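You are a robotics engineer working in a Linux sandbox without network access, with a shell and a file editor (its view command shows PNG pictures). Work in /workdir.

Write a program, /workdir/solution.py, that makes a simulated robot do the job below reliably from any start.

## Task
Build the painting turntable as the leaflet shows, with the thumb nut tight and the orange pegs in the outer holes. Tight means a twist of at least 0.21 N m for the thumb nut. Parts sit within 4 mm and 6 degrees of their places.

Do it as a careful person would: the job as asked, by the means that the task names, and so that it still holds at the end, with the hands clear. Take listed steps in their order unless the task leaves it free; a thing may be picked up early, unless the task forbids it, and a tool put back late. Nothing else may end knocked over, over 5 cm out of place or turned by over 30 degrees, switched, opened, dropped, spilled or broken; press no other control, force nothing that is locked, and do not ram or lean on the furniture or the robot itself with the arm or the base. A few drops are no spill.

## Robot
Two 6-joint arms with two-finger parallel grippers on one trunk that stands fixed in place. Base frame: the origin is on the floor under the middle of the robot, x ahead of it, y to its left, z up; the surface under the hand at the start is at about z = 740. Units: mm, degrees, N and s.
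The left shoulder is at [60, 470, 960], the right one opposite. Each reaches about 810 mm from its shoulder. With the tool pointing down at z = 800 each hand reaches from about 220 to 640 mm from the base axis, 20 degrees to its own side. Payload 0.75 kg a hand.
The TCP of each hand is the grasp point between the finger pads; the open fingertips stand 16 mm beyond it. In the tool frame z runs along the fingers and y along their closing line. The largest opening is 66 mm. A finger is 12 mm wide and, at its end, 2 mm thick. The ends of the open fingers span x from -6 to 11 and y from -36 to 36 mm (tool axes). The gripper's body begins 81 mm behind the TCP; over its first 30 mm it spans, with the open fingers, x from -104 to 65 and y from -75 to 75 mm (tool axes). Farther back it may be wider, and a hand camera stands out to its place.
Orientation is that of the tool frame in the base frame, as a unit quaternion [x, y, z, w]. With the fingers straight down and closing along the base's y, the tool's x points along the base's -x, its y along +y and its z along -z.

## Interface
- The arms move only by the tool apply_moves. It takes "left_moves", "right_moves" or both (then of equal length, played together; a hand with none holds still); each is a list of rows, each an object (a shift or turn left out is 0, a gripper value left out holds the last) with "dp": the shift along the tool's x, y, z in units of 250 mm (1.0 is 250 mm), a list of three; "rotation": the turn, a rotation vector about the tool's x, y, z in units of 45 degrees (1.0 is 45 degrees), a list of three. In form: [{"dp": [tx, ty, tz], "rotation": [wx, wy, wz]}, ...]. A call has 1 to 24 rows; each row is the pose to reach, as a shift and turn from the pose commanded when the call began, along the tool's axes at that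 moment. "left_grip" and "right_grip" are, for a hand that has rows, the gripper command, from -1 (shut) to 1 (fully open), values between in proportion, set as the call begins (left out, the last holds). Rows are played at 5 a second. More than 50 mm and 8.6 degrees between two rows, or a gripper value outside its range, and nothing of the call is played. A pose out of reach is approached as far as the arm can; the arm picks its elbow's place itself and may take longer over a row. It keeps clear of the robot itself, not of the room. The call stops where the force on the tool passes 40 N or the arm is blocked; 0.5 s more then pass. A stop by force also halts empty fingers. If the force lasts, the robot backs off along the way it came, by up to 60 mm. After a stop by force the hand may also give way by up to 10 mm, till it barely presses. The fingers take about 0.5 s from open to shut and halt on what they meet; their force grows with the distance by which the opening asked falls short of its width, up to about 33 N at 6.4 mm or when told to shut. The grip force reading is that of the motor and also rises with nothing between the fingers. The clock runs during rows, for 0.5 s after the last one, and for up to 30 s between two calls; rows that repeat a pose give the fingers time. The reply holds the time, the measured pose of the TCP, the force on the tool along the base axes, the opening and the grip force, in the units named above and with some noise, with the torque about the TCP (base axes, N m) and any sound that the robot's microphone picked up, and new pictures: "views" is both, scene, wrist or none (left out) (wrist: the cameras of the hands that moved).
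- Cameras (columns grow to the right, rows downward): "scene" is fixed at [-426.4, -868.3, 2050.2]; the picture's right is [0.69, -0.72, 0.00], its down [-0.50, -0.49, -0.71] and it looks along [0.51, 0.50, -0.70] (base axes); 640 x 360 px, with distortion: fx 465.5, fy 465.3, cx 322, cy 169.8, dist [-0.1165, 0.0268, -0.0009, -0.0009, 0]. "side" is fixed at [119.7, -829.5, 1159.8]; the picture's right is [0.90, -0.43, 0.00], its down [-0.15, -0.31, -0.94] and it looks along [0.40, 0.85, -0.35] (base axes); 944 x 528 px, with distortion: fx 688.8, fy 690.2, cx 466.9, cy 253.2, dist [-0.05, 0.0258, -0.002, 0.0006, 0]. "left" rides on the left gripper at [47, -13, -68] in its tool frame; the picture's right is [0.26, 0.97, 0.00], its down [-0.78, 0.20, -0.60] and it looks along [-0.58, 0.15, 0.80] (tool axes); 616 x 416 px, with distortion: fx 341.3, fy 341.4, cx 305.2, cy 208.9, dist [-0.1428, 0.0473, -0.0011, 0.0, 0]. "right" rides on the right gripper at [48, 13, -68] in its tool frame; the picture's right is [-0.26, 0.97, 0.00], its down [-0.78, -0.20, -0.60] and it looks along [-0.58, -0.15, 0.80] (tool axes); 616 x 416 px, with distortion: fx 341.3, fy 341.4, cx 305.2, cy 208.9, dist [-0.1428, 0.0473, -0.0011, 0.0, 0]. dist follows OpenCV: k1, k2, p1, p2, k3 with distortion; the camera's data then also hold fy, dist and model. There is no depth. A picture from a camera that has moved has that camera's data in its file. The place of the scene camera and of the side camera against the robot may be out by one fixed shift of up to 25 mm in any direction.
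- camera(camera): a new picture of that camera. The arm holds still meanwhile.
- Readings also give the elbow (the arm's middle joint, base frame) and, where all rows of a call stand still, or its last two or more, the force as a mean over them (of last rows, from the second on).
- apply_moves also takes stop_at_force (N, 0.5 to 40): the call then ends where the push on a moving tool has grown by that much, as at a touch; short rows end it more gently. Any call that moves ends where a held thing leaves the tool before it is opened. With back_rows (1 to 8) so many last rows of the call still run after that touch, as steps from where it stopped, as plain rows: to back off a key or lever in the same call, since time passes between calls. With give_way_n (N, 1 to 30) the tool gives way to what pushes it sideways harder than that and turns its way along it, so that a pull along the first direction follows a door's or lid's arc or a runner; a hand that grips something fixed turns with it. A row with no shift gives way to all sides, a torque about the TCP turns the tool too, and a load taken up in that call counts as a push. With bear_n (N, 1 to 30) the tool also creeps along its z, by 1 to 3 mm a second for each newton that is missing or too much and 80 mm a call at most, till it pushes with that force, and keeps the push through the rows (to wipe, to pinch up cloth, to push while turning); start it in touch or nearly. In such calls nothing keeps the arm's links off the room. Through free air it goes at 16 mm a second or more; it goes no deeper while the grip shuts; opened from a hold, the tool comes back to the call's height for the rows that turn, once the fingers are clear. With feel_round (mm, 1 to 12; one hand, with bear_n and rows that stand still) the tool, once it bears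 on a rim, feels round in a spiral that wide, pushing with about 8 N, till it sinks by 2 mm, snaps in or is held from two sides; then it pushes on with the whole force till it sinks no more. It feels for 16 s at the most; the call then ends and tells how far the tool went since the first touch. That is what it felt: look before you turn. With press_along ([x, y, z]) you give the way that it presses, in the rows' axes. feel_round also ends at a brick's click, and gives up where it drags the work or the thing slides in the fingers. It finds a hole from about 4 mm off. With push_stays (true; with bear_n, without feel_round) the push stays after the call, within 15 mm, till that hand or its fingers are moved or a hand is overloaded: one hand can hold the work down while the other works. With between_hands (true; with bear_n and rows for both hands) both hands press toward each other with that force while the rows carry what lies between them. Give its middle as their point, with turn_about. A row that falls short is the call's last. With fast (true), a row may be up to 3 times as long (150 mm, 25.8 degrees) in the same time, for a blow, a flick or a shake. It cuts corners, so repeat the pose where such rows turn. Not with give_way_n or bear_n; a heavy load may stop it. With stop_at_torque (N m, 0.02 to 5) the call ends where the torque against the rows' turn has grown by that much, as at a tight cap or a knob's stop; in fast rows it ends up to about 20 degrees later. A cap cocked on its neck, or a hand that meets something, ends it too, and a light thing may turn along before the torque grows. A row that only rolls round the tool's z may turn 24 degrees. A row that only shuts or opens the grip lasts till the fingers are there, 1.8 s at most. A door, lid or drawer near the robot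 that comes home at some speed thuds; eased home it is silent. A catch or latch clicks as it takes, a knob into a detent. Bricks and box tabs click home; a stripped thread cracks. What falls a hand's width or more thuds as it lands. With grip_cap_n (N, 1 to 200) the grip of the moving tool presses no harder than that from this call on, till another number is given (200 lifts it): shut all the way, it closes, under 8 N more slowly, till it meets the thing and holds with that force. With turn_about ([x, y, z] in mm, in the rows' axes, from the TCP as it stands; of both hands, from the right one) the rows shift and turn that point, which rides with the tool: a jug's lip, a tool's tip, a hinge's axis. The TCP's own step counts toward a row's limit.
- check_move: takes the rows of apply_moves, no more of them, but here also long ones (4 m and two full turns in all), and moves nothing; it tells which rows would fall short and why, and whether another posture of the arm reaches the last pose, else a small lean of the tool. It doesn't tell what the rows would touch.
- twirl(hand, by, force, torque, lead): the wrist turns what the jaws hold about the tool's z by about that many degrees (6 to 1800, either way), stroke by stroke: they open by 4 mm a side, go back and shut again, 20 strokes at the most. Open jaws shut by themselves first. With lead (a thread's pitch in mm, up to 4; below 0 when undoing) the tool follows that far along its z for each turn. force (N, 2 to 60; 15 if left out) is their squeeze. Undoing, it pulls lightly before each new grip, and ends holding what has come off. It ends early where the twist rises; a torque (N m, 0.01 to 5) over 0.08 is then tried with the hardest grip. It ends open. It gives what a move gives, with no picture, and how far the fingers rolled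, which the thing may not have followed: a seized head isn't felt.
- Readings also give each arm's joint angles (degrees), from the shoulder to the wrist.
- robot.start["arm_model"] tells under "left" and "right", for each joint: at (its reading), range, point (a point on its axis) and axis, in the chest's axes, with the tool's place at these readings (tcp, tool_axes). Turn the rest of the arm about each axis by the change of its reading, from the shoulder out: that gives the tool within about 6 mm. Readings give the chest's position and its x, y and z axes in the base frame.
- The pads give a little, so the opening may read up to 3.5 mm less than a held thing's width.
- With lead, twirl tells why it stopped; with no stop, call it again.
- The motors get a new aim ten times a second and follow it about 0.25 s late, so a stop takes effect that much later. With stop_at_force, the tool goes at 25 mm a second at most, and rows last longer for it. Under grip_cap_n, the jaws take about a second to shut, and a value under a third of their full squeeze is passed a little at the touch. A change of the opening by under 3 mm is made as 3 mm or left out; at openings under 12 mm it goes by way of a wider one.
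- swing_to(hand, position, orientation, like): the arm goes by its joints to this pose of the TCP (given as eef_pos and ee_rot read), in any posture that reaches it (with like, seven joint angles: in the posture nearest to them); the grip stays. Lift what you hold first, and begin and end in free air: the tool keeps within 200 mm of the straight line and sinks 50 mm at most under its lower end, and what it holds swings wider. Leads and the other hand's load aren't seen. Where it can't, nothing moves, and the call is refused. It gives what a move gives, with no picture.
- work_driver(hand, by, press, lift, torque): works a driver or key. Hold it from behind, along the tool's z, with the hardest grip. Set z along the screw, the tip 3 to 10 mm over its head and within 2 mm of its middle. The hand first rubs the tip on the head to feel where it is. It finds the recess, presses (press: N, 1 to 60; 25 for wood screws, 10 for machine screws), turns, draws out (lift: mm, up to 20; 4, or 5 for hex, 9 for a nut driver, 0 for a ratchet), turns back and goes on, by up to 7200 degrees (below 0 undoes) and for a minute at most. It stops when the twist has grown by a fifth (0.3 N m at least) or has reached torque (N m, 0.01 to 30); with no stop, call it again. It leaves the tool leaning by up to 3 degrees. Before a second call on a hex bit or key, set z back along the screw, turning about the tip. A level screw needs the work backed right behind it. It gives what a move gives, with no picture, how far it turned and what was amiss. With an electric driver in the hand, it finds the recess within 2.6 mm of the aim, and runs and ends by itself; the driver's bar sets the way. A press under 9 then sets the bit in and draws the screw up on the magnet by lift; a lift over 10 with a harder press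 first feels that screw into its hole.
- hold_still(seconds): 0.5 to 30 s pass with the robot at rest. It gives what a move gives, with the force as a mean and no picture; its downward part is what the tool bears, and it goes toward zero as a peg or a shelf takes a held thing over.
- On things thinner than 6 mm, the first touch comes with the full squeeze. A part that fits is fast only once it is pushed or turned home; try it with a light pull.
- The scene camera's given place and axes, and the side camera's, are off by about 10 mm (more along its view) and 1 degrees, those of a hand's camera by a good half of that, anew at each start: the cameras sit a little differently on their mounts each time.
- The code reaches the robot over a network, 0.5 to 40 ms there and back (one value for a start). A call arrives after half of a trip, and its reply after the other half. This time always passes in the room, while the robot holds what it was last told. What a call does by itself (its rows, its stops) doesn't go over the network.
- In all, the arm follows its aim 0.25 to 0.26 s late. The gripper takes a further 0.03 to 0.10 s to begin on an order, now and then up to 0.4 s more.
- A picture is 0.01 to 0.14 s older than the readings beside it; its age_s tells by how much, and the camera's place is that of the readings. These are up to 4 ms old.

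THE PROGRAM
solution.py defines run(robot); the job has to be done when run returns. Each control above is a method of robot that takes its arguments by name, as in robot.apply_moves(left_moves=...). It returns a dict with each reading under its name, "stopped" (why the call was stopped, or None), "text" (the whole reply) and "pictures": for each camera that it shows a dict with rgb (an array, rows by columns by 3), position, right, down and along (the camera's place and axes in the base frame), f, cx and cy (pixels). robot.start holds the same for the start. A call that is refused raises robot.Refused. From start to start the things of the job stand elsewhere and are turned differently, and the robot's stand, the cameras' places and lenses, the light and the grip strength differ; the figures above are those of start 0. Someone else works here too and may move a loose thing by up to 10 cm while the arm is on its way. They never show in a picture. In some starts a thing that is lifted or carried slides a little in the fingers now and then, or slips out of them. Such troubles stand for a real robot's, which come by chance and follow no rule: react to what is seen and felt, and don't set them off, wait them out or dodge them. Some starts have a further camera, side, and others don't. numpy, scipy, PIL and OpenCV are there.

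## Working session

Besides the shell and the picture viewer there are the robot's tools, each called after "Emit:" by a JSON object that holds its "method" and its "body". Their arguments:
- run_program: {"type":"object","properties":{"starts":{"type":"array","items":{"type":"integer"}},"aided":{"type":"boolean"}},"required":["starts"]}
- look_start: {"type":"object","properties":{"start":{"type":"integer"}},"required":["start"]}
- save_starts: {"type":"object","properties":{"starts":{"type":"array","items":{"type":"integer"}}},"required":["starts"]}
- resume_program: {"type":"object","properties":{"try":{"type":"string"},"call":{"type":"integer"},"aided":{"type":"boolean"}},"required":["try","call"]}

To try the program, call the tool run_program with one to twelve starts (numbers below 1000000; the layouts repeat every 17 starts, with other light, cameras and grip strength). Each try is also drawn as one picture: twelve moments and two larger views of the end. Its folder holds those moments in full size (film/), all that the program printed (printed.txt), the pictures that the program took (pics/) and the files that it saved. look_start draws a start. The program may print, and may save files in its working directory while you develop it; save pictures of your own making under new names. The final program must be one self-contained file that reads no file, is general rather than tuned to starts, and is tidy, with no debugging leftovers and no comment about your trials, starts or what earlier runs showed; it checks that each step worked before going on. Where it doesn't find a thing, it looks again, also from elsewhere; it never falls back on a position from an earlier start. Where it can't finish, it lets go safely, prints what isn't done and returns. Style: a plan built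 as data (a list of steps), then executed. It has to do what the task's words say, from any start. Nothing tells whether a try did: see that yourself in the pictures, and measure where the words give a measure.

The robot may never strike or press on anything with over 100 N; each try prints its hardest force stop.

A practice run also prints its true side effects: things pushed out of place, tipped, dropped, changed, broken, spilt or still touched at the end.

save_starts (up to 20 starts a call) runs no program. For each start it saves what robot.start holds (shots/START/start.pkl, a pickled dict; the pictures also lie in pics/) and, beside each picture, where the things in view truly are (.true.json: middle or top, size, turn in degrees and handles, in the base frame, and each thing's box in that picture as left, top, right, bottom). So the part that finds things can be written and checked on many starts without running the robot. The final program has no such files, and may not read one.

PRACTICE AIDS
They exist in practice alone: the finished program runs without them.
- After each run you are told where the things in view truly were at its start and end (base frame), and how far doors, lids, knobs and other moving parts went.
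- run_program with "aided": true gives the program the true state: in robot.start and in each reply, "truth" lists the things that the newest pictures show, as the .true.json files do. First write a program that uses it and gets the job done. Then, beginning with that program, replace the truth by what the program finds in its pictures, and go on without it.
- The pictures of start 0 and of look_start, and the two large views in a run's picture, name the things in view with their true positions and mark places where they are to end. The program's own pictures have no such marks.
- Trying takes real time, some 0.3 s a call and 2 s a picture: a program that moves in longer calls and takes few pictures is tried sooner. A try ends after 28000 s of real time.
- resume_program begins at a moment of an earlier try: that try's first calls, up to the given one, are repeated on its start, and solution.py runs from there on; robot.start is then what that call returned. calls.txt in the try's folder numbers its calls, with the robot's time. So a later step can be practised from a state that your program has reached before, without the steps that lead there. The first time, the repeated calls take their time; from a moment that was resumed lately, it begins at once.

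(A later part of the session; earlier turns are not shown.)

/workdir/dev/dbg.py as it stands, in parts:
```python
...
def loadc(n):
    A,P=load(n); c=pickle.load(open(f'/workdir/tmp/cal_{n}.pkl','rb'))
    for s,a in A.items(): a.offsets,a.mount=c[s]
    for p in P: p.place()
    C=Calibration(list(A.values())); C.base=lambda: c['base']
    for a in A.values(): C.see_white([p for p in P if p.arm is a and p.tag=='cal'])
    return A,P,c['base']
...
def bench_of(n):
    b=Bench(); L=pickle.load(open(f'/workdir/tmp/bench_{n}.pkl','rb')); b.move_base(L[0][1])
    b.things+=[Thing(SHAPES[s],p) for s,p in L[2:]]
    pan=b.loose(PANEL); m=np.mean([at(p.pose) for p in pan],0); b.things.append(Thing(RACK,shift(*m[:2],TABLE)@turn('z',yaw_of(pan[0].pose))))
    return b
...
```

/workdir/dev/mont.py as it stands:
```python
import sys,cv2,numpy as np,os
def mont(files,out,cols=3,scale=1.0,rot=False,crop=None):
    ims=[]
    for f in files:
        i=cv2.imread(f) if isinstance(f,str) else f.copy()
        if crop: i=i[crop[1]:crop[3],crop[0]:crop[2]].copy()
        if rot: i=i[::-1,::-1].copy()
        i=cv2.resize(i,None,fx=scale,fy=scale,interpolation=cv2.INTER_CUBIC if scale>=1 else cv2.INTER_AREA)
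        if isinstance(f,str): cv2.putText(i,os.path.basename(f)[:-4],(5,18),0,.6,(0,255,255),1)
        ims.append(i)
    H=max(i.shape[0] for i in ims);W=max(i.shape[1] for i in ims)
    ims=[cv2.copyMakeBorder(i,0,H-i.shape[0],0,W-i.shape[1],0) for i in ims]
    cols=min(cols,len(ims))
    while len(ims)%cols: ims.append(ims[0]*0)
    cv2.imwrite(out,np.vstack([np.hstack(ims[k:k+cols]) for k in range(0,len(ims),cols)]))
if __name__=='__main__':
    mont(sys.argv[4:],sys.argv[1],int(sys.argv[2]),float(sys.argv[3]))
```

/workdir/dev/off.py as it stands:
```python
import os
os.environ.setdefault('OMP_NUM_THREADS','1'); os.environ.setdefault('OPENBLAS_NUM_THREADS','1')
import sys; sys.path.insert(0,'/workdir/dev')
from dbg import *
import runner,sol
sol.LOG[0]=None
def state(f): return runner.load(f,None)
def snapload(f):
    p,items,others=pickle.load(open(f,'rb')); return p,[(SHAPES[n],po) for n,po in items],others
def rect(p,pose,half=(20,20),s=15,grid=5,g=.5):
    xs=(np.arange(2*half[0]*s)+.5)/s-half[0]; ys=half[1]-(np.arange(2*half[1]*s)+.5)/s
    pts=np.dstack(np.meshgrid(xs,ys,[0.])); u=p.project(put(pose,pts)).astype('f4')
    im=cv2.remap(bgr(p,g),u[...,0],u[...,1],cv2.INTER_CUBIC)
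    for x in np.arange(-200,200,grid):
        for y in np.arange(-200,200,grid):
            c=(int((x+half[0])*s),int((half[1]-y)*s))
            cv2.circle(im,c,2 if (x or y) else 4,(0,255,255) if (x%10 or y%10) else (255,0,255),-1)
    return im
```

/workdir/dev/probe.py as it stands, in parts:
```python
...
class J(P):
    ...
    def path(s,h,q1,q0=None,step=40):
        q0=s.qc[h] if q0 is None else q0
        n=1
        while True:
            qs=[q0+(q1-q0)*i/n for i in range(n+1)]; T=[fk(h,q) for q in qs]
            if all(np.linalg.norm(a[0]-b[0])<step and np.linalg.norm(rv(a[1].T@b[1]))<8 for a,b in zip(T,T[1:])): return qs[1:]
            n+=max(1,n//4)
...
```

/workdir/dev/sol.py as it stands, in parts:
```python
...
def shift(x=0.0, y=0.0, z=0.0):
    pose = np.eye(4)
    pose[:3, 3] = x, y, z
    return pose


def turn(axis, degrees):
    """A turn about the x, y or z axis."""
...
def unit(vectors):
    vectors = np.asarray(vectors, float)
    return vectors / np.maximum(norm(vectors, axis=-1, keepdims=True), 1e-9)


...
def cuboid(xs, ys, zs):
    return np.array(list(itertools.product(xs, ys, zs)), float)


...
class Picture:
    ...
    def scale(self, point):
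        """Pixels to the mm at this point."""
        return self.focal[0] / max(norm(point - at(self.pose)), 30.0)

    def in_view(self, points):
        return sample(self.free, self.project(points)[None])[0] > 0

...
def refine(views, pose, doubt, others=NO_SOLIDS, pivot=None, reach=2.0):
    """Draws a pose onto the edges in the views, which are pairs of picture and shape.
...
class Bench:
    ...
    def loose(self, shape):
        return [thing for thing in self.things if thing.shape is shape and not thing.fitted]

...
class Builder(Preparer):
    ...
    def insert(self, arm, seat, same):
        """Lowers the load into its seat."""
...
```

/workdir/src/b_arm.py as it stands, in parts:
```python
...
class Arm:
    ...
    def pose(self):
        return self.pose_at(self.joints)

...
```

```bash
cd /workdir; cat runs/032_start5/log.txt | cut -c1-210 | head -150
```

```text
 189 === step 18 fit post 1 wall 0 cpu 1
 189   grasp post (456.6 404.4 740.2 y7.9 l0.0) tool (464.0 405.4 826.6 y-172.1 l156.0) cost 6.42 opening 42
 190   travel left 0 2.30 25.00
 192   see post [(457.8 405.0 740.0 y8.8 l0.0) m0.91 s1.00 t1.00] moved [ 1.2  0.7 -0.1]
 193       . l z854.9 e [ 0.9 -1.6  0.3] r [-0.6  0.2 -0.1] dq [ 0.07  0.33 -0.55 -0.53  0.44  0.36] tr [ 0.1  0.2  0.8  0.6 -0.5 -0.3] F [1. 0. 1.]  
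 194       . l z854.9 e [ 0.1 -0.2 -0.3] r [ 0.3 -0.1  0.1] dq [-0.13 -0.06  0.11  0.18 -0.2  -0.34] tr [ 0.2  0.3  0.6  0.3 -0.3  0.1] F [ 0. -0.  2.]  
 195   see post [(458.0 405.0 740.3 y8.9 l0.0) m0.88 s1.00 t1.00] moved [ 0.2 -0.   0.3]
 197       . l z826.8 e [-0.7 -0.3 -0.6] r [0.2 0.1 0.2] dq [-0.1   0.01  0.12  0.08 -0.06 -0.37] tr [ 0.2  0.2  0.6  0.3 -0.3  0.4] F [-2. -0.  2.] hold 
 198   shut 19.60 29.10 error [-0.39  0.24 -0.83  0.14 -0.05  0.29]
 199       . l z833.7 e [-2.2  0.1 -3.7] r [ 0.   0.7 -0. ] dq [-0.01  0.51  0.09 -0.01  0.11  0.03] tr [ 0.1 -1.7  0.1  0.4 -0.3 -0.3] F [-0. -0. -4.] hold 
 200       . l z847.7 e [-1.7  0.1 -4. ] r [ 0.   0.6 -0.2] dq [-0.02  0.54  0.08  0.02 -0.01  0.19] tr [ 0.2 -1.7  0.1  0.4 -0.2 -0.4] F [ 1. -1. -4.]  
 201       . l z865.7 e [-0.9  0.6 -2.6] r [-0.1  0.1 -0.1] dq [ 0.07  0.15  0.32  0.   -0.33  0.26] tr [ 0.1 -1.5 -0.2  0.4  0.2 -0.5] F [ 1.  1. -4.]  
 202   load post [(458.7 405.6 778.4 y8.6 l0.5) m0.85 s0.50 t1.00] change [-0.37  0.16 -0.81 -0.1  -0.76  0.13] or 0.67 [ 2.   0.1 -0.2  0.1  6.   0. ] width 19.60
 202   travel left 900 3.00 17.00
 205   load post [(426.5 -59.7 787.3 y85.7 l0.8) m0.79 s0.51 t1.00] change [-0.22  0.09  0.04  0.08  0.26  0.07] or 0.88 [1.8 0.  1.4 0.1 6.6 0.2] width 19.60
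 205   host base [(331.3 45.1 767.8 y-4.3 l0.1) m0.86 s0.26 t1.00] change [-0.08 -0.4  -0.24  0.   -0.08  0.08]
 206       . l z858.3 e [ 3.7  3.  -1.6] r [ 0.7 -0.4  0.3] dq [ 0.18  0.34 -0.58  0.93  0.47 -0.4 ] tr [-0.1 -0.3  1.1 -0.6 -0.7  0.2] F [ 1. -2.  2.]  
 207       . l z858.3 e [ 0.4 -0.4  1.7] r [ 0. -0.  0.] dq [ 0.    0.11 -0.55  0.08  0.41 -0.17] tr [-0.  -0.4  1.6 -0.6 -1.1  0.4] F [-0. -0.  1.]  
 208       . l z858.3 e [ 0.   0.7 -4. ] r [ 0.1 -0.1  0.1] dq [-0.    0.    0.74  0.04 -0.73  0.17] tr [-0.  -0.3  0.7 -0.6 -0.2  0.1] F [ 2. -2.  1.]  
 209       . l z858.3 e [-0.2 -0.2 -0.3] r [ 0.2 -0.2  0.1] dq [-0.11 -0.01  0.01  0.3  -0.06 -0.23] tr [ 0.1 -0.3  1.  -0.9 -0.5  0.5] F [-3.  4. -0.]  
 210   load post [(423.5 -61.5 771.4 y85.7 l0.3) m0.79 s0.52 t1.00] change [-0.06  0.03  0.14  0.03 -0.03  0.1 ] or 0.86 [1.9 0.  1.4 0.1 6.3 0. ] width 19.60
 210   host base [(331.2 44.8 767.7 y-4.3 l0.1) m0.87 s0.22 t1.00] change [-0.15 -0.68 -0.29  0.   -0.11  0.09]
 211       . l z846.3 e [0.5 0.9 0.6] r [ 0.   0.3 -0. ] dq [ 0.17  0.06 -0.24 -0.23  0.43  0.08] tr [-0.2 -0.4  1.3 -0.5 -1.   0.2] F [-3.  2.  1.] hold 
 212       . l z841.3 e [0.6 0.4 1.1] r [0.2 0.3 0. ] dq [ 0.11  0.33 -0.91 -0.01  0.89 -0.2 ] tr [-0.1 -0.7  1.9 -0.7 -1.4  0.5] F [-1.  1.  1.] hold 
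 213       . l z836.3 e [0.3 0.4 2.5] r [0.  0.1 0.1] dq [ 0.08 -0.11 -0.28 -0.04  0.47 -0.15] tr [-0.1 -0.2  1.3 -0.7 -1.   0.5] F [ 0. -1.  1.] hold 
 214       . l z831.3 e [0.3 0.  4.4] r [ 0.1  0.2 -0.1] dq [ 0.06  0.01 -0.9   0.04  1.08 -0.2 ] tr [-0.1 -0.3  1.9 -0.8 -1.6  0.5] F [-1.  1.  5.] hold 
 215       . l z834.7 e [-0.4 -0.3  0.6] r [ 0.5 -0.9 -0.4] dq [-0.36 -0.13 -0.04  1.11 -0.04 -0.23] tr [ 0.4 -0.2  1.4  0.6  0.   0.3] F [ 2. -5.  7.] hold [ -0.  -0. -10.]
 216   load post [(424.3 -61.0 750.0 y85.3 l1.5) m0.83 s0.51 t1.00] change [ 0.08 -0.03 -0.1  -0.03 -0.57 -0.08] or 0.80 [ 3.6 -0.3 -0.7  0.3  6.9 -0.5] width 19.60
 216   lowered post left 2.01 mouth 20.00 at (0.7 -0.7 1.8 y-0.3 l1.5)
 217       . l z834.3 e [0.2 0.2 2.5] r [ 0.2 -0.  -0. ] dq [-0.01 -0.07 -0.41  0.24  0.54 -0.2 ] tr [ 0.  -1.7  0.9 -0.9 -0.9  0.3] F [ 4. -5. -3.] hold 
 219       . l z845.3 e [-1.   0.3 -3.8] r [ 0.   0.3 -0.2] dq [ 0.04  0.23  0.29 -0.37 -0.21  0.46] tr [-0.  -2.   0.2 -0.2 -0.1 -0.3] F [ 2. -3. -3.] hold 
 220       . l z859.3 e [-1.3  0.4 -5.1] r [ 0.3  0.6 -0. ] dq [ 0.03  0.52 -0.11 -0.29  0.18  0.06] tr [-0.  -2.3  0.6 -0.3 -0.5  0.1] F [ 1. -2. -4.]  
 221       . l z877.3 e [-0.7 -0.1 -3. ] r [ 0.2  0.5 -0.2] dq [ 0.04  0.64 -0.71 -0.26  0.59  0.08] tr [-0.  -2.5  1.3 -0.3 -1.   0. ] F [ 1. -1. -3.]  
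 222 fitted post [(422.9 -62.4 749.8 y-4.6 l0.4) m0.86 s0.88 t1.00] off [-0.6 -0.7  1.6  0.3 -0.2 -0.2]
 222 === step 19 fit post 2 wall 33 cpu 6
 222   grasp post (623.5 315.8 741.0 y17.4 l0.0) tool (622.8 318.1 827.8 y-72.6 l180.0) cost 4.85 opening 42
 223   travel left 0 3.10 15.20
 225   see post [(623.3 317.1 740.8 y17.5 l0.0) m0.79 s1.00 t0.52] moved [-0.2  1.3 -0.2]
 226       . l z857.8 e [ 0.1 -3.9  2.4] r [-1.  -0.1 -0.1] dq [-0.04 -0.18 -0.1  -0.9  -0.1   0.12] tr [ 0.  -0.5  1.4  0.5 -0.7  0.2] F [ 4. -1.  2.]  
 227       . l z857.8 e [ 1.1 -0.1  3.4] r [-0.3 -0.4 -0.3] dq [ 0.08 -0.26 -0.14 -0.18 -0.02  0.35] tr [-0.1 -0.3  1.5  0.5 -0.7 -0.2] F [ 1. -1.  2.]  
 228       . l z857.8 e [ 0.8 -0.2  1.9] r [ 0.1 -0.   0.1] dq [-0.03  0.3  -0.96  0.1   0.64 -0.1 ] tr [ 0.  -0.7  2.4  0.4 -1.3  0.1] F [1. 0. 2.]  
 229       . l z857.8 e [-1.5  0.1 -6. ] r [0.1 0.4 0. ] dq [-0.04  0.17  0.83  0.01 -0.61 -0.07] tr [ 0.  -0.7  1.1  0.4 -0.4  0.1] F [ 5. -2.  1.]  
 230       . l z857.8 e [-0.2 -0.4  1.1] r [-0.   0.2 -0. ] dq [-0.01  0.2  -0.6  -0.08  0.57  0.  ] tr [ 0.  -0.8  2.2  0.5 -1.3  0. ] F [ 3. -1.  1.]  
 231   see post [(623.3 317.2 740.6 y17.4 l0.0) m0.81 s1.00 t0.58] moved [ 0.   0.1 -0.2]
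 233       . l z827.4 e [0.2 0.1 2.5] r [-0.1 -0.2 -0.1] dq [ 0.04 -0.36  0.22 -0.08 -0.05  0.12] tr [-0.  -0.3  1.6  0.5 -0.9 -0.1] F [ 2. -2.  2.] hold 
 234   shut 19.60 29.20 error [ 0.05  0.15  2.5  -0.12 -0.17 -0.07]
 235       . l z837.5 e [-0.7  0.7 -3.6] r [ 0.1  0.3 -0. ] dq [0.04 0.35 0.   0.01 0.01 0.07] tr [-0.  -2.4  1.3  0.4 -0.8 -0. ] F [ 6. -2. -3.] hold 
 236       . l z851.5 e [-1.   0.6 -4.2] r [ 0.2  0.3 -0.1] dq [-0.01  0.18  0.46  0.12 -0.32  0.06] tr [ 0.  -2.2  0.9  0.3 -0.5 -0. ] F [ 1. -1. -3.]  
 237       . l z869.5 e [-0.2  1.1 -3.6] r [ 0.2  0.4 -0.2] dq [ 0.09  0.63 -0.55  0.04  0.38  0.28] tr [-0.1 -2.8  1.7  0.4 -1.1 -0.3] F [ 4. -1. -3.]  
 238   load post [(623.2 319.3 777.5 y17.1 l0.6) m0.74 s0.78 t0.10] change [-0.28  0.14 -0.6   0.47 -0.06  0.09] or 0.73 [-0.1  0.1 -0.9  0.4 -0.3  0. ] width 19.60
 238   travel left 870 3.00 17.00
 241   load post [(227.3 -43.3 790.4 y-94.5 l1.2) m0.80 s0.78 t0.00] change [ 0.16  0.05 -1.15  0.4   0.   -0.01] or 0.47 [-0.9  0.3 -8.6  0.7  1.9 -0.1] width 19.60
 241   host base [(331.9 45.3 767.7 y-4.4 l0.0) m0.89 s0.40 t1.00] change [ 0.3  -0.27 -0.45 -0.01  0.01 -0.03]
 242       . l z862.1 e [3.7 4.4 2. ] r [ 0.  -0.8 -0. ] dq [ 0.22 -1.04  1.54  0.78 -0.71  0.06] tr [-0.2  0.1  0.3 -0.4 -0.3 -0.1] F [ 0. -1.  2.]  
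 243       . l z862.1 e [ 0.7 -0.2 -0.4] r [-0.1 -0.5  0.1] dq [-0.14 -0.09  0.23  0.52 -0.37 -0.34] tr [-0.1  0.1  0.2 -0.8 -0.   0.2] F [ 0. -1.  2.]  
 244       . l z862.1 e [0.1 0.1 0.5] r [-0.2  0.1  0.1] dq [ 0.08 -0.15  0.18 -0.19 -0.13  0.07] tr [-0.2  0.2  0.2 -0.4 -0.   0. ] F [ 0. -0.  1.]  
 245   load post [(224.2 -47.1 774.1 y-94.4 l0.5) m0.76 s0.78 t0.00] change [ 0.13  0.07 -1.08  0.32  0.07 -0.  ] or 0.46 [-0.9  0.3 -8.6  0.7  1.9 -0. ] width 19.60
 245   host base [(331.7 45.4 767.6 y-4.4 l0.1) m0.91 s0.35 t1.00] change [ 0.14 -0.23 -0.38 -0.01  0.09 -0.03]
 246       . l z850.1 e [ 0.3  0.7 -0.6] r [0.3 0.  0.2] dq [ 0.02  0.16 -0.19  0.09  0.32 -0.22] tr [-0.2 -0.   0.4 -0.6 -0.4  0.3] F [0. 0. 1.] hold 
 247       . l z845.1 e [0.9 0.1 0.2] r [ 0.3 -0.1  0.2] dq [ 0.01  0.25 -0.52  0.21  0.51 -0.28] tr [-0.2 -0.1  0.8 -0.7 -0.6  0.3] F [ 1. -1.  1.] hold 
 248       . l z840.1 e [ 0.7  0.2 -0. ] r [ 0.3 -0.1  0.1] dq [-0.    0.24 -0.44  0.22  0.46 -0.2 ] tr [-0.2 -0.1  0.7 -0.7 -0.5  0.2] F [-1. -1.  1.] hold 
 249       . l z835.1 e [0.8 0.2 3. ] r [ 0.2 -0.1  0.2] dq [ 0.02 -0.09 -0.42  0.18  0.66 -0.19] tr [-0.2  0.2  0.7 -0.7 -0.7  0.2] F [-1.  2.  8.] hold 
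 250       . l z830.1 e [ 1.2 -0.9  7.8] r [-0.2 -0.2  0. ] dq [ 0.03 -0.48 -0.67  0.17  0.92 -0.07] tr [-0.2  0.6  0.9 -0.7 -1.   0.1] F [ 0. -0. 14.] hold 
 251       . l z836.9 e [ 1.1 -0.7  1. ] r [-0.2 -0.2  0. ] dq [ 0.02 -0.02 -0.16  0.17 -0.04 -0.07] tr [-0.2 -0.   0.6 -0.7  0.2  0.1] F [ 2. -6.  8.] hold [ -0.  -0. -10.]
 252   load post [(224.3 -47.8 750.2 y-94.6 l0.7) m0.66 s0.78 t0.00] change [ 0.47 -0.15 -1.58  0.19  0.8   0.18] or 0.22 [-5.6 -0.2 -6.9  0.3 12.3 -0. ] width 19.60
 252   lowered post left 0.85 mouth 20.00 at (1.0 1.8 0.4 y0.0 l0.3)
 253       . l z836.9 e [ 1.  -0.1  0.9] r [ 0.1 -0.2  0. ] dq [ 0.    0.02 -0.22  0.25  0.2  -0.11] tr [-0.2 -1.3 -0.  -0.8 -0.1  0.2] F [ 1. -2. -2.] hold 
 255       . l z846.1 e [-0.5  1.2 -4.6] r [ 0.5  0.1 -0.1] dq [-0.02  0.42  0.12  0.05 -0.07  0.1 ] tr [-0.2 -1.7 -0.4 -0.6  0.2 -0.1] F [ 1. -1. -2.] hold 
 256       . l z860.1 e [-0.   1.3 -5.1] r [ 0.6  0.  -0.1] dq [-0.03  0.5   0.07  0.18 -0.03  0.  ] tr [-0.1 -1.7 -0.3 -0.7  0.1  0. ] F [ 0. -0. -3.]  
 257       . l z878.1 e [-0.   0.9 -3.6] r [ 0.6  0.  -0.2] dq [-0.03  0.47 -0.16  0.16  0.23  0.1 ] tr [-0.1 -1.9 -0.1 -0.7 -0.1 -0.1] F [ 1. -2. -3.]  
 258 fitted post [(224.9 -46.4 748.9 y-4.5 l0.1) m0.77 s0.83 t0.22] off [ 0.8 -0.   0.7 -0.1  0.  -0.1]
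 258 === step 20 fit post 3 wall 69 cpu 12
 258   grasp post (652.7 417.3 740.8 y73.4 l0.0) tool (652.3 417.4 828.8 y163.4 l168.0) cost 4.42 opening 42
 259   travel left 0 0.50 15.50
 261   see post [(654.6 417.0 741.4 y73.8 l0.0) m0.84 s0.87 t0.31] moved [ 2.  -0.3  0.6]
 262       . l z858.6 e [ 2.3 -4.6  5. ] r [-1.2 -0.3  0.3] dq [-0.03  0.11 -1.09 -1.16  0.62 -0.17] tr [-0.1 -0.2  1.4  0.5 -0.8  0.2] F [ 1. -0.  1.]  
 263       . l z858.6 e [ 0.2 -2.1  0. ] r [-0.3  0.  -0.3] dq [-0.1   0.13 -0.24 -0.33  0.15  0.22] tr [-0.  -0.4  1.5  0.8 -0.9 -0.1] F [ 2. -0.  1.]  
 264       . l z858.6 e [-0.5 -0.3 -1.7] r [-0.3  0.2 -0.2] dq [ 0.08  0.14  0.05 -0.36 -0.02  0.4 ] tr [-0.2 -0.4  1.3  1.  -0.8 -0.4] F [ 2. -1.  2.]  
 265   see post [(654.0 417.1 742.7 y74.1 l0.0) m0.77 s0.94 t0.44] moved [-0.6  0.1  1.3]
 267       . l z830.7 e [0.2 0.1 1.9] r [ 0.2 -0.1  0. ] dq [-0.06 -0.17 -0.02  0.21  0.1  -0.15] tr [-0.1 -0.2  1.4  0.6 -0.9 -0. ] F [1. 0. 1.] hold 
 268   shut 19.60 29.50 error [ 0.52 -0.07  1.79  0.19  0.06 -0.01]
 269       . l z838.9 e [-2.   1.  -6.2] r [ 0.3  0.6 -0.2] dq [-0.    0.5   0.17  0.27  0.    0.16] tr [-0.1 -2.3  0.7  0.5 -0.6 -0.3] F [ 4. -1. -4.] hold 
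 270       . l z852.9 e [-2.4  1.  -7.7] r [ 0.3  0.5 -0. ] dq [-0.01  0.37  0.73  0.25 -0.54 -0.01] tr [-0.1 -2.1  0.1  0.5 -0.  -0.4] F [ 1. -0. -4.]  
 271       . l z870.9 e [-1.4  0.6 -5.5] r [ 0.3  0.6 -0.1] dq [-0.02  0.53 -0.04  0.23  0.18  0.06] tr [-0.1 -2.4  0.7  0.5 -0.6 -0.4] F [ 1.  0. -4.]  
 272   load post [(653.3 418.2 776.7 y73.9 l0.6) m0.76 s0.83 t0.15] change [-1.27  0.13 -0.41  0.4   0.06  0.04] or 0.76 [-1.1  0.1 -0.6  0.4 -0.   0.1] width 19.60
 272   travel left 870 3.00 17.00
 274   load post [(440.5 139.1 791.0 y-4.5 l0.8) m0.61 s0.83 t0.75] change [-0.86  0.1   0.98  0.18 -0.46 -0.17] or 0.83 [-1.2  0.  -0.7  0.4 -0.1 -0.1] width 19.60
 274   host base [(331.8 45.4 768.4 y-4.5 l0.1) m0.62 s0.13 t1.00] change [ 0.32 -0.34  0.11 -0.08 -0.   -0.05]
 275       . l z862.2 e [1.1 2.7 4. ] r [-0.  -1.1 -0.1] dq [ 0.06 -1.02  0.96  0.65 -0.82  0.02] tr [-0.2  0.4  0.2 -0.1  0.2 -0.2] F [ 0. -1.  2.]  
 276       . l z862.2 e [0.8 0.6 0.8] r [ 0.2 -0.1 -0.1] dq [ 0.02 -0.02 -0.18  0.27  0.22 -0.01] tr [-0.2  0.3  0.5 -0.3 -0.2 -0.2] F [ 1. -1.  2.]  
 277       . l z862.2 e [0.3 0.5 0.4] r [0.4 0.1 0.1] dq [-0.05  0.1  -0.33  0.38  0.45 -0.4 ] tr [-0.1  0.2  0.7 -0.6 -0.5  0.2] F [0. 1. 1.]  
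 278       . l z862.2 e [-0.1 -0.1  0.2] r [0.  0.2 0.1] dq [ 0.03  0.11 -0.23 -0.09  0.33 -0.08] tr [-0.2  0.1  0.8 -0.3 -0.6  0.1] F [ 1. -1.  2.]  
 279   load post [(439.1 136.8 772.8 y-4.5 l0.1) m0.74 s0.83 t0.81] change [-0.35  0.16  0.45 -0.18 -0.05  0.12] or 0.74 [-0.4  0.2  0.4 -0.2 -0.1  0.1] width 19.60
 279   host base [(331.9 45.3 768.8 y-4.4 l0.2) m0.84 s0.14 t1.00] change [ 0.38 -0.36  0.34 -0.17  0.01  0.02]
 280       . l z850.2 e [-0.7 -1.4  0.9] r [-0.3  0.2  0. ] dq [-0.03  0.   -0.15 -0.38  0.18  0.07] tr [-0.1  0.2  0.8  0.  -0.6 -0. ] F [ 0. -2.  1.] hold 
 281       . l z845.2 e [-1.  -1.4  1.3] r [-0.3 -0.   0.1] dq [-0.09 -0.23  0.19 -0.32 -0.18 -0.  ] tr [-0.1  0.4  0.5 -0.  -0.2  0. ] F [ 0. -1.  2.] hold 
 282       . l z840.2 e [-0.5 -1.6  1.1] r [-0.3  0.1  0.1] dq [-0.09 -0.07 -0.07 -0.26  0.02 -0.07] tr [-0.1  0.3  0.7 -0.1 -0.4  0.1] F [ 2. -2.  6.] hold 
 283       . l z835.2 e [ 0.  -2.4  6.1] r [-0.6 -0.1  0.4] dq [-0.05 -0.58 -0.19 -0.42  0.31 -0.28] tr [-0.1  0.8  0.8  0.1 -0.7  0.3] F [-0.  1. 12.] hold 
 284       . l z840.3 e [-0.8 -1.8  0.7] r [ 0.1 -0.3 -0.3] dq [-0.31 -0.1   0.01  0.27 -0.15 -0.08] tr [ 0.2 -0.   0.9  0.7  0.1 -0.1] F [ 0. -2.  5.] hold [ -0.  -0. -10.]
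 285   load post [(439.0 134.2 752.0 y-5.0 l0.9) m0.74 s0.83 t0.76] change [-0.03  0.   -0.22  0.09 -0.69 -0.  ] or 0.74 [-0.   0.  -0.2  0.1 -0.6 -0. ] width 19.60
 285   lowered post left 3.86 mouth 20.00 at (0.4 -3.4 3.8 y-0.6 l0.9)
 286       . l z840.1 e [-0.4 -1.5  1.4] r [-0.2 -0.2 -0. ] dq [-0.15 -0.19  0.06 -0.04 -0.16 -0.08] tr [ 0.  -1.   0.1 -0.2 -0.1 -0.1] F [ 1. -1. -3.] hold 
 288       . l z849.9 e [-1.2  1.  -3.5] r [0.3 0.3 0.1] dq [-0.02  0.31  0.13  0.09 -0.01 -0.17] tr [-0.1 -1.5  0.  -0.3 -0.2  0. ] F [ 0. -0. -4.] hold 
 289       . l z863.9 e [-1.4  0.9 -3.4] r [0.3 0.3 0.1] dq [-0.04  0.28  0.19  0.06 -0.02 -0.11] tr [-0.1 -1.5 -0.  -0.3 -0.2 -0. ] F [ 1. -2. -4.]  
 290       . l z881.9 e [-1.2 -0.3 -2.9] r [-0.   0.2 -0.2] dq [-0.05  0.18  0.28 -0.22 -0.29  0.26] tr [-0.1 -1.5 -0.2 -0.   0.1 -0.4] F [ 1.  0. -4.]  
 291 fitted post [(439.0 133.3 751.0 y-4.4 l0.6) m0.77 s0.85 t1.00] off [ 0.5 -4.4  2.8 -0.6 -0.1 -0. ]
 291 === step 21 fit post 4 wall 102 cpu 17
 291   grasp post (658.3 254.0 741.6 y93.0 l0.0) tool (655.2 253.8 830.0 y-177.0 l156.0) cost 6.01 opening 42
 292   travel left 0 0.60 15.90
 294   see post [(659.0 254.0 742.4 y93.7 l0.0) m0.85 s0.67 t0.90] moved [0.7 0.  0.8]
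 295       . l z859.2 e [-0.  -1.7  1.4] r [-0.5  0.2  0. ] dq [ 0.04  0.04 -0.41 -0.69  0.29  0.27] tr [-0.2  0.   0.9  0.5 -0.6 -0.5] F [ 0. -1.  2.]  
 296       . l z859.2 e [ 0.3 -0.3  0.7] r [-0.1 -0.1 -0.1] dq [ 0.02 -0.12  0.13 -0.11 -0.22  0.14] tr [-0.2  0.1  0.7  0.5 -0.4 -0.6] F [1. 0. 2.]  
 297   see post [(659.2 254.2 742.2 y93.4 l0.0) m0.77 s0.71 t0.69] moved [ 0.1  0.2 -0.2]
 299       . l z830.6 e [ 0.2  0.9 -1. ] r [0.1 0.2 0.4] dq [ 0.03  0.27 -0.36  0.13  0.38 -0.36] tr [-0.2 -0.2  1.2  0.4 -0.8 -0.2] F [-1.  1.  2.] hold 
 300   shut 19.60 28.60 error [-0.17 -0.8  -1.03  0.27 -0.18  0.32]
 301       . l z837.0 e [-2.   1.2 -6. ] r [0.3 0.8 0.2] dq [ 0.03  0.58 -0.16 -0.11  0.46  0.01] tr [-0.2 -1.9  0.5  0.5 -0.7 -0.3] F [-0.  0. -4.] hold 
 302       . l z851.0 e [-2.2  1.5 -9.8] r [0.4 1.  0.1] dq [ 0.05  0.87 -0.01 -0.05  0.19 -0.03] tr [-0.2 -2.2  0.3  0.4 -0.4 -0.3] F [ 1. -0. -5.]  
 303       . l z869.0 e [-1.7  0.9 -7.6] r [0.3 0.8 0.3] dq [ 0.    0.75 -0.18 -0.    0.38 -0.21] tr [-0.2 -2.3  0.5  0.4 -0.7 -0.1] F [ 2. -1. -4.]  
 304   load post [(656.3 255.9 774.4 y94.1 l1.8) m0.81 s0.74 t0.00] change [-0.65  0.05  0.47  0.04  0.99 -0.01] or 0.54 [ 2.8 -0.1  6.2 -0.2 -0.6  0. ] width 19.60
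 304   travel left 900 3.00 17.00
 307   load post [(240.8 155.6 789.8 y-95.0 l0.9) m0.88 s0.76 t1.00] change [-0.75  0.17  0.37  0.07 -0.33  0.11] or 0.88 [-0.8  0.2  0.4  0.1 -0.4  0.1] width 19.60
 307   host base [(331.4 46.3 768.2 y-4.2 l0.0) m1.00 s0.12 t1.00] change [-0.61  0.23  0.06  0.03 -0.    0.24]
 308       . l z860.7 e [2.7 3.4 2. ] r [ 0.1 -1.3 -0.2] dq [ 0.05 -0.94  0.69  1.07 -0.63 -0.26] tr [-0.2  0.5  0.2 -0.7  0.   0. ] F [ 1. -1.  2.]  
 309       . l z860.7 e [0.7 0.3 0. ] r [ 0.1 -0.3  0.1] dq [-0.04 -0.06  0.01  0.26 -0.08 -0.24] tr [-0.2  0.5  0.2 -0.8  0.   0.2] F [ 1. -1.  2.]  
 310       . l z860.7 e [-0.2  0.5  0.3] r [-0.1 -0.1 -0.1] dq [ 0.01 -0.22  0.24  0.04 -0.17  0.17] tr [-0.2  0.7 -0.  -0.8  0.2 -0. ] F [ 0. -1.  1.]  
 311   load post [(238.6 153.6 773.0 y-94.4 l0.1) m0.88 s0.77 t1.00] change [-0.15  0.05  0.17  0.   -0.09  0.07] or 0.88 [-0.2  0.   0.2  0.  -0.1  0.1] width 19.60
 311   host base [(331.2 46.3 768.2 y-4.2 l0.0) m1.00 s0.13 t1.00] change [-0.75  0.24  0.1   0.04 -0.    0.25]
 312       . l z848.7 e [-0.6 -0.5 -0.4] r [ 0.1  0.1 -0.1] dq [-0.13  0.14 -0.12  0.03  0.1  -0.05] tr [-0.1  0.5  0.2 -0.8 -0.   0.1] F [-0. -1.  1.] hold 
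 313       . l z843.7 e [-0.6 -0.3  0.1] r [ 0.1 -0.  -0.1] dq [-0.15  0.01 -0.06  0.11  0.08 -0.14] tr [-0.1  0.6  0.2 -0.8 -0.   0.2] F [ 1. -1.  1.] hold 
 314       . l z838.7 e [-0.3 -0.1  0.5] r [ 0.1  0.1 -0.1] dq [-0.08  0.01 -0.13  0.07  0.23 -0.09] tr [-0.1  0.6  0.2 -0.8 -0.2  0.1] F [-0. -0.  6.] hold 
 315       . l z833.7 e [-0.2 -0.9  5.3] r [-0.1  0.1  0.2] dq [-0.04 -0.56 -0.29 -0.05  0.77 -0.4 ] tr [-0.2  1.2  0.4 -0.7 -0.7  0.4] F [ 0.  2. 17.] hold 
 316       . l z838.1 e [-0.3 -0.6  0.9] r [ 0.2 -0.4 -0.8] dq [-0.41 -0.06 -0.26  0.61  0.21 -0.03] tr [ 0.2  0.   0.3  0.6 -0.4 -0.1] F [-3. -1.  5.] hold [ -0.  -0. -10.]
 317   load post [(238.0 153.3 751.6 y-95.2 l0.5) m0.88 s0.77 t1.00] change [-0.09 -0.02 -0.2   0.19 -0.67  0.06] or 0.88 [-0.1 -0.  -0.2  0.2 -0.7  0.1] width 19.60
 317   lowered post left 3.26 mouth 20.00 at (-0.1 -1.5 3.4 y-0.8 l0.5)
 318       . l z838.0 e [-0.2 -1.   1.3] r [ 0.1 -0.3 -0.3] dq [-0.28 -0.13 -0.2   0.31  0.14 -0.21] tr [ 0.1 -0.7 -0.2 -0.9  0.1  0. ] F [-0. -1. -3.] hold 
 320       . l z847.9 e [-0.  -0.1 -1. ] r [0.1 0.3 0.1] dq [ 0.05  0.3  -0.19 -0.1   0.16  0.02] tr [-0.3 -1.1 -0.2 -0.5  0.1 -0.2] F [ 1. -1. -3.] hold 
 321       . l z861.9 e [-1.2  0.4 -0.7] r [0.1 0.4 0.2] dq [ 0.07  0.09  0.15 -0.32  0.05 -0.  ] tr [-0.3 -0.9 -0.5 -0.3  0.2 -0.2] F [ 0. -0. -3.]  
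 322       . l z879.9 e [-1.  -0.3 -1. ] r [0.  0.3 0.1] dq [-0.01  0.18  0.04 -0.25  0.    0.07] tr [-0.2 -1.  -0.5 -0.3  0.3 -0.2] F [-0.  0. -4.]  
 323 fitted post [(235.5 150.7 750.7 y-3.7 l1.3) m0.87 s0.69 t1.00] off [-3.8 -2.6  2.5 -0.7  1.2  0.7]
 323 === step 22 fit panel 1 wall 139 cpu 23
 323   travel left 0 2.00 12.20
 326   post [(224.1 -46.4 748.1 y-4.2 l0.2) m0.57 s1.00 t1.00] top [-99.9 -99.6  75.9]
 326   travel left 0 5.00 25.00
 328   post [(423.5 -61.7 748.3 y-4.6 l1.0) m0.82 s1.00 t1.00] top [  99.4 -101.6   76. ]
 328   grasp panel (471.0 306.2 749.1 y10.5 l0.0) tool (470.6 306.1 821.1 y-169.5 l168.0) cost 7.23 opening 15
 329   travel left 0 1.10 25.00
 331   see panel [(468.9 306.2 749.4 y10.8 l0.0) m0.96 s0.62 t0.13] moved [-2.1  0.   0.3]
 331   travel left 0 5.00 25.00
 333   travel left 0 5.00 25.00
 335   travel left 0 5.00 25.00
```

```bash
cd /workdir; ls runs/032_start5/snaps/*.jpg | wc -l; cd runs/032_start5/snaps; python3 /workdir/dev/mont.py /workdir/tmp/m.jpg 2 0.7 0205_load_post.jpg 0241_host.jpg 0291_fitted_post.jpg 0331_see_panel.jpg 0326_post.jpg 0328_post.jpg
```

```text
39
```

View /workdir/tmp/m.jpg

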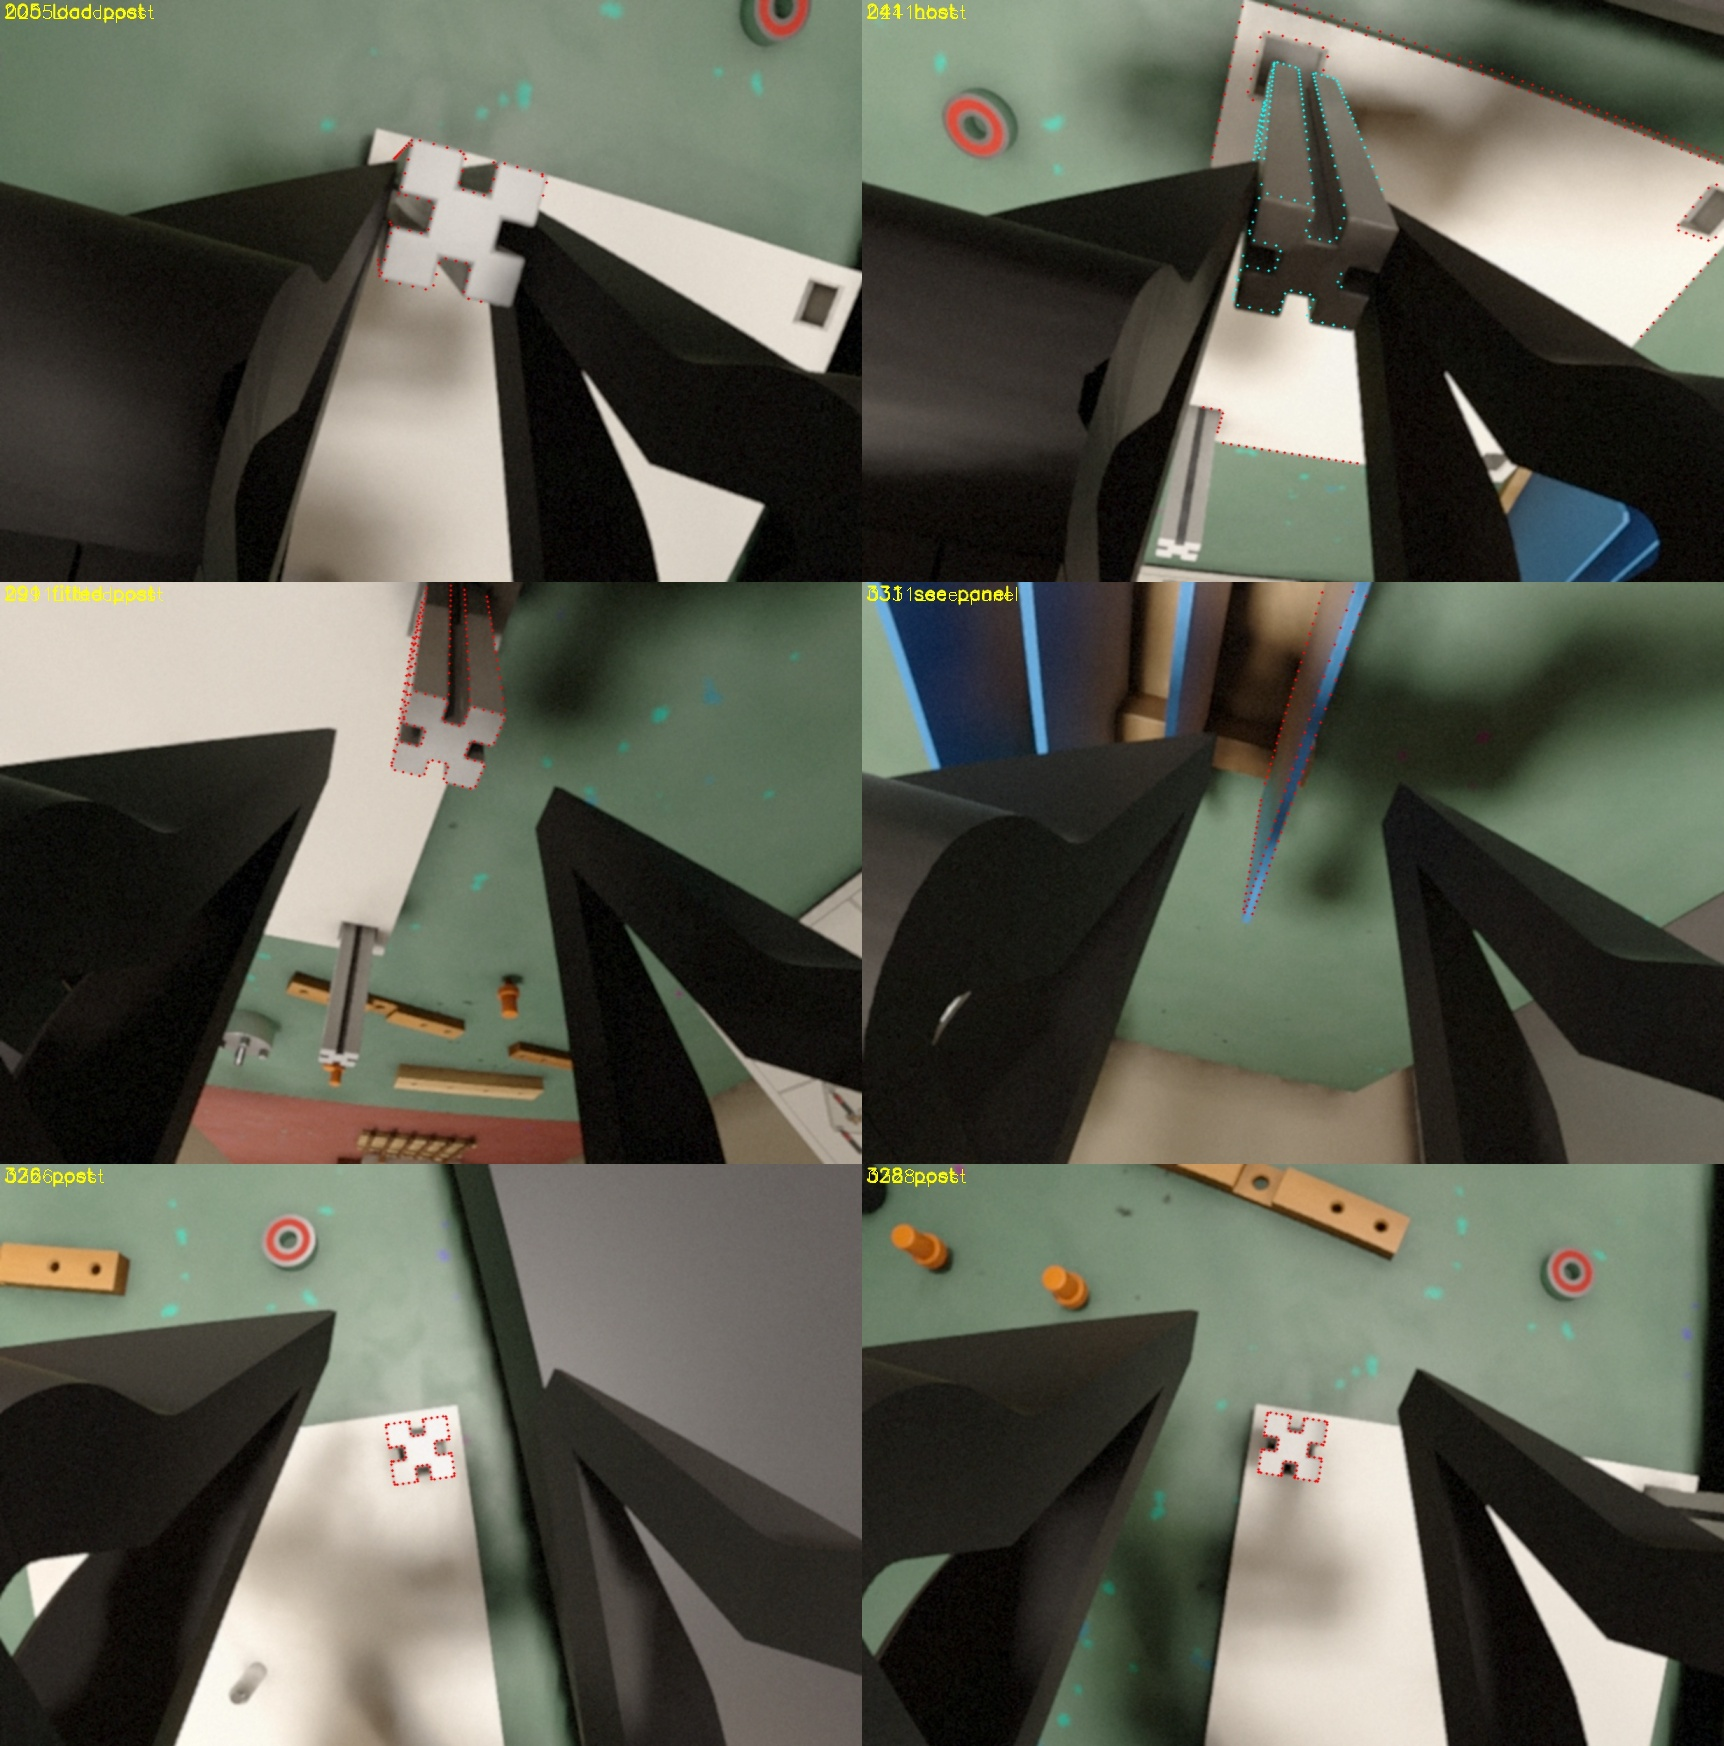

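```bash
cd /workdir; cat > tmp/z1.py <<'E'
import sys; sys.path.insert(0,'/workdir/dev')
from off import *
ims=[]
for f in ['0205_load_post','0328_post','0291_fitted_post','0222_fitted_post']:
    p,items,o=snapload(f'/workdir/runs/032_start5/snaps/{f}.pkl')
    ims.append(rect(p,items[0][1]@shift(z=96),(15,15),20,grid=5,g=.6))
cv2.imwrite('/workdir/tmp/a.png',np.vstack([np.hstack(ims[:2]),np.hstack(ims[2:])]))
E
python3 tmp/z1.py
```

```text
(no output)
```

View /workdir/tmp/a.png

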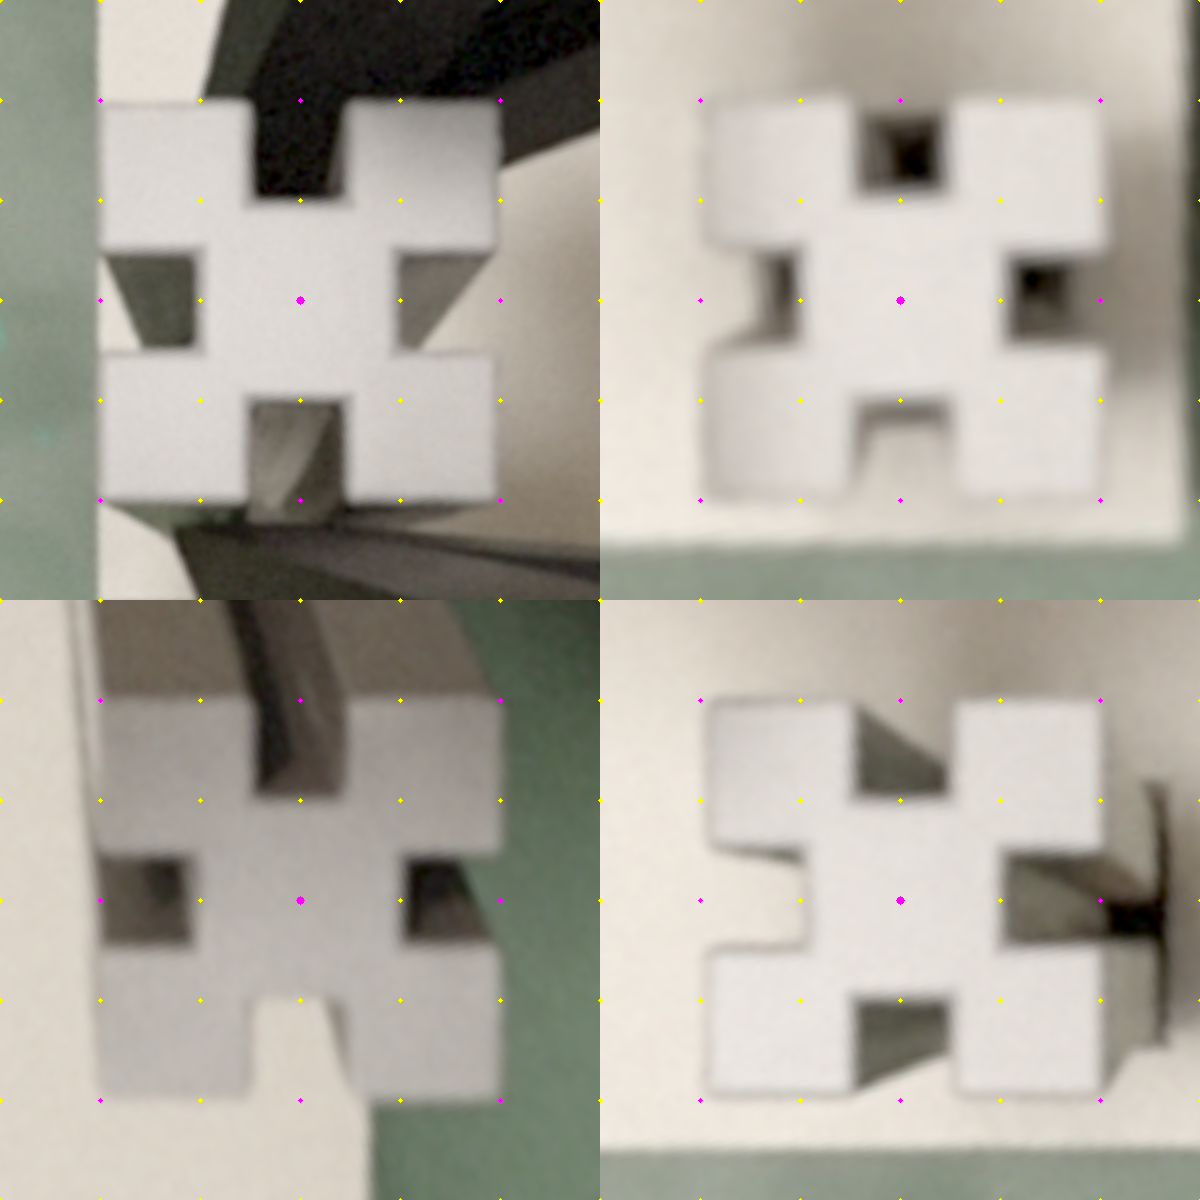

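```bash
cd /workdir; cat > tmp/z2.py <<'E'
import sys; sys.path.insert(0,'/workdir/dev')
from off import *
ims=[]
for n in (20,22,21):
    A,P,base=loadc(n); b=bench_of(n)
    pan=sorted(b.loose(PANEL),key=lambda t:at(t.pose)[1])
    best=[]
    for t in (pan[0],pan[-1]):
      for p in P:
        for sx in (-1,1):
            c=put(t.pose,[sx*88,0,74]); e=put(inv(t.pose),at(p.pose)); d=unit(at(p.pose)-c)
            if p.in_view(put(t.pose,cuboid([sx*75,sx*100],[0],[62,85]))).all():
                best.append((abs(d@t.pose[:3,1])*p.scale(c),id(p),sx,p,t,np.sign(e[1])))
    best.sort(key=lambda x:-x[0])
    for w,_,sx,p,t,sg in best[:2]:
        f=refine([(p,PANEL)],t.pose,[2,2,2,.5,.5,1])
        print(n,w,f.match)
        ims.append(rect(p,f.pose@shift(sx*85,sg*1.5,70)@turn('x',90),(15,15),15,grid=5,g=.6))
cv2.imwrite('/workdir/tmp/a.png',np.vstack([np.hstack(ims[:3]),np.hstack(ims[3:])]))
E
python3 tmp/z2.py
```

```text
20 0.9528508334324084 0.9886104783599089
20 0.7998818353020859 0.987736900780379
22 0.6934174742668796 0.672236503856041
22 0.6769806898958621 0.6919614147909968
21 0.7506260888780912 0.5394839718530101
21 0.7442947014376043 0.8939256572982774
```

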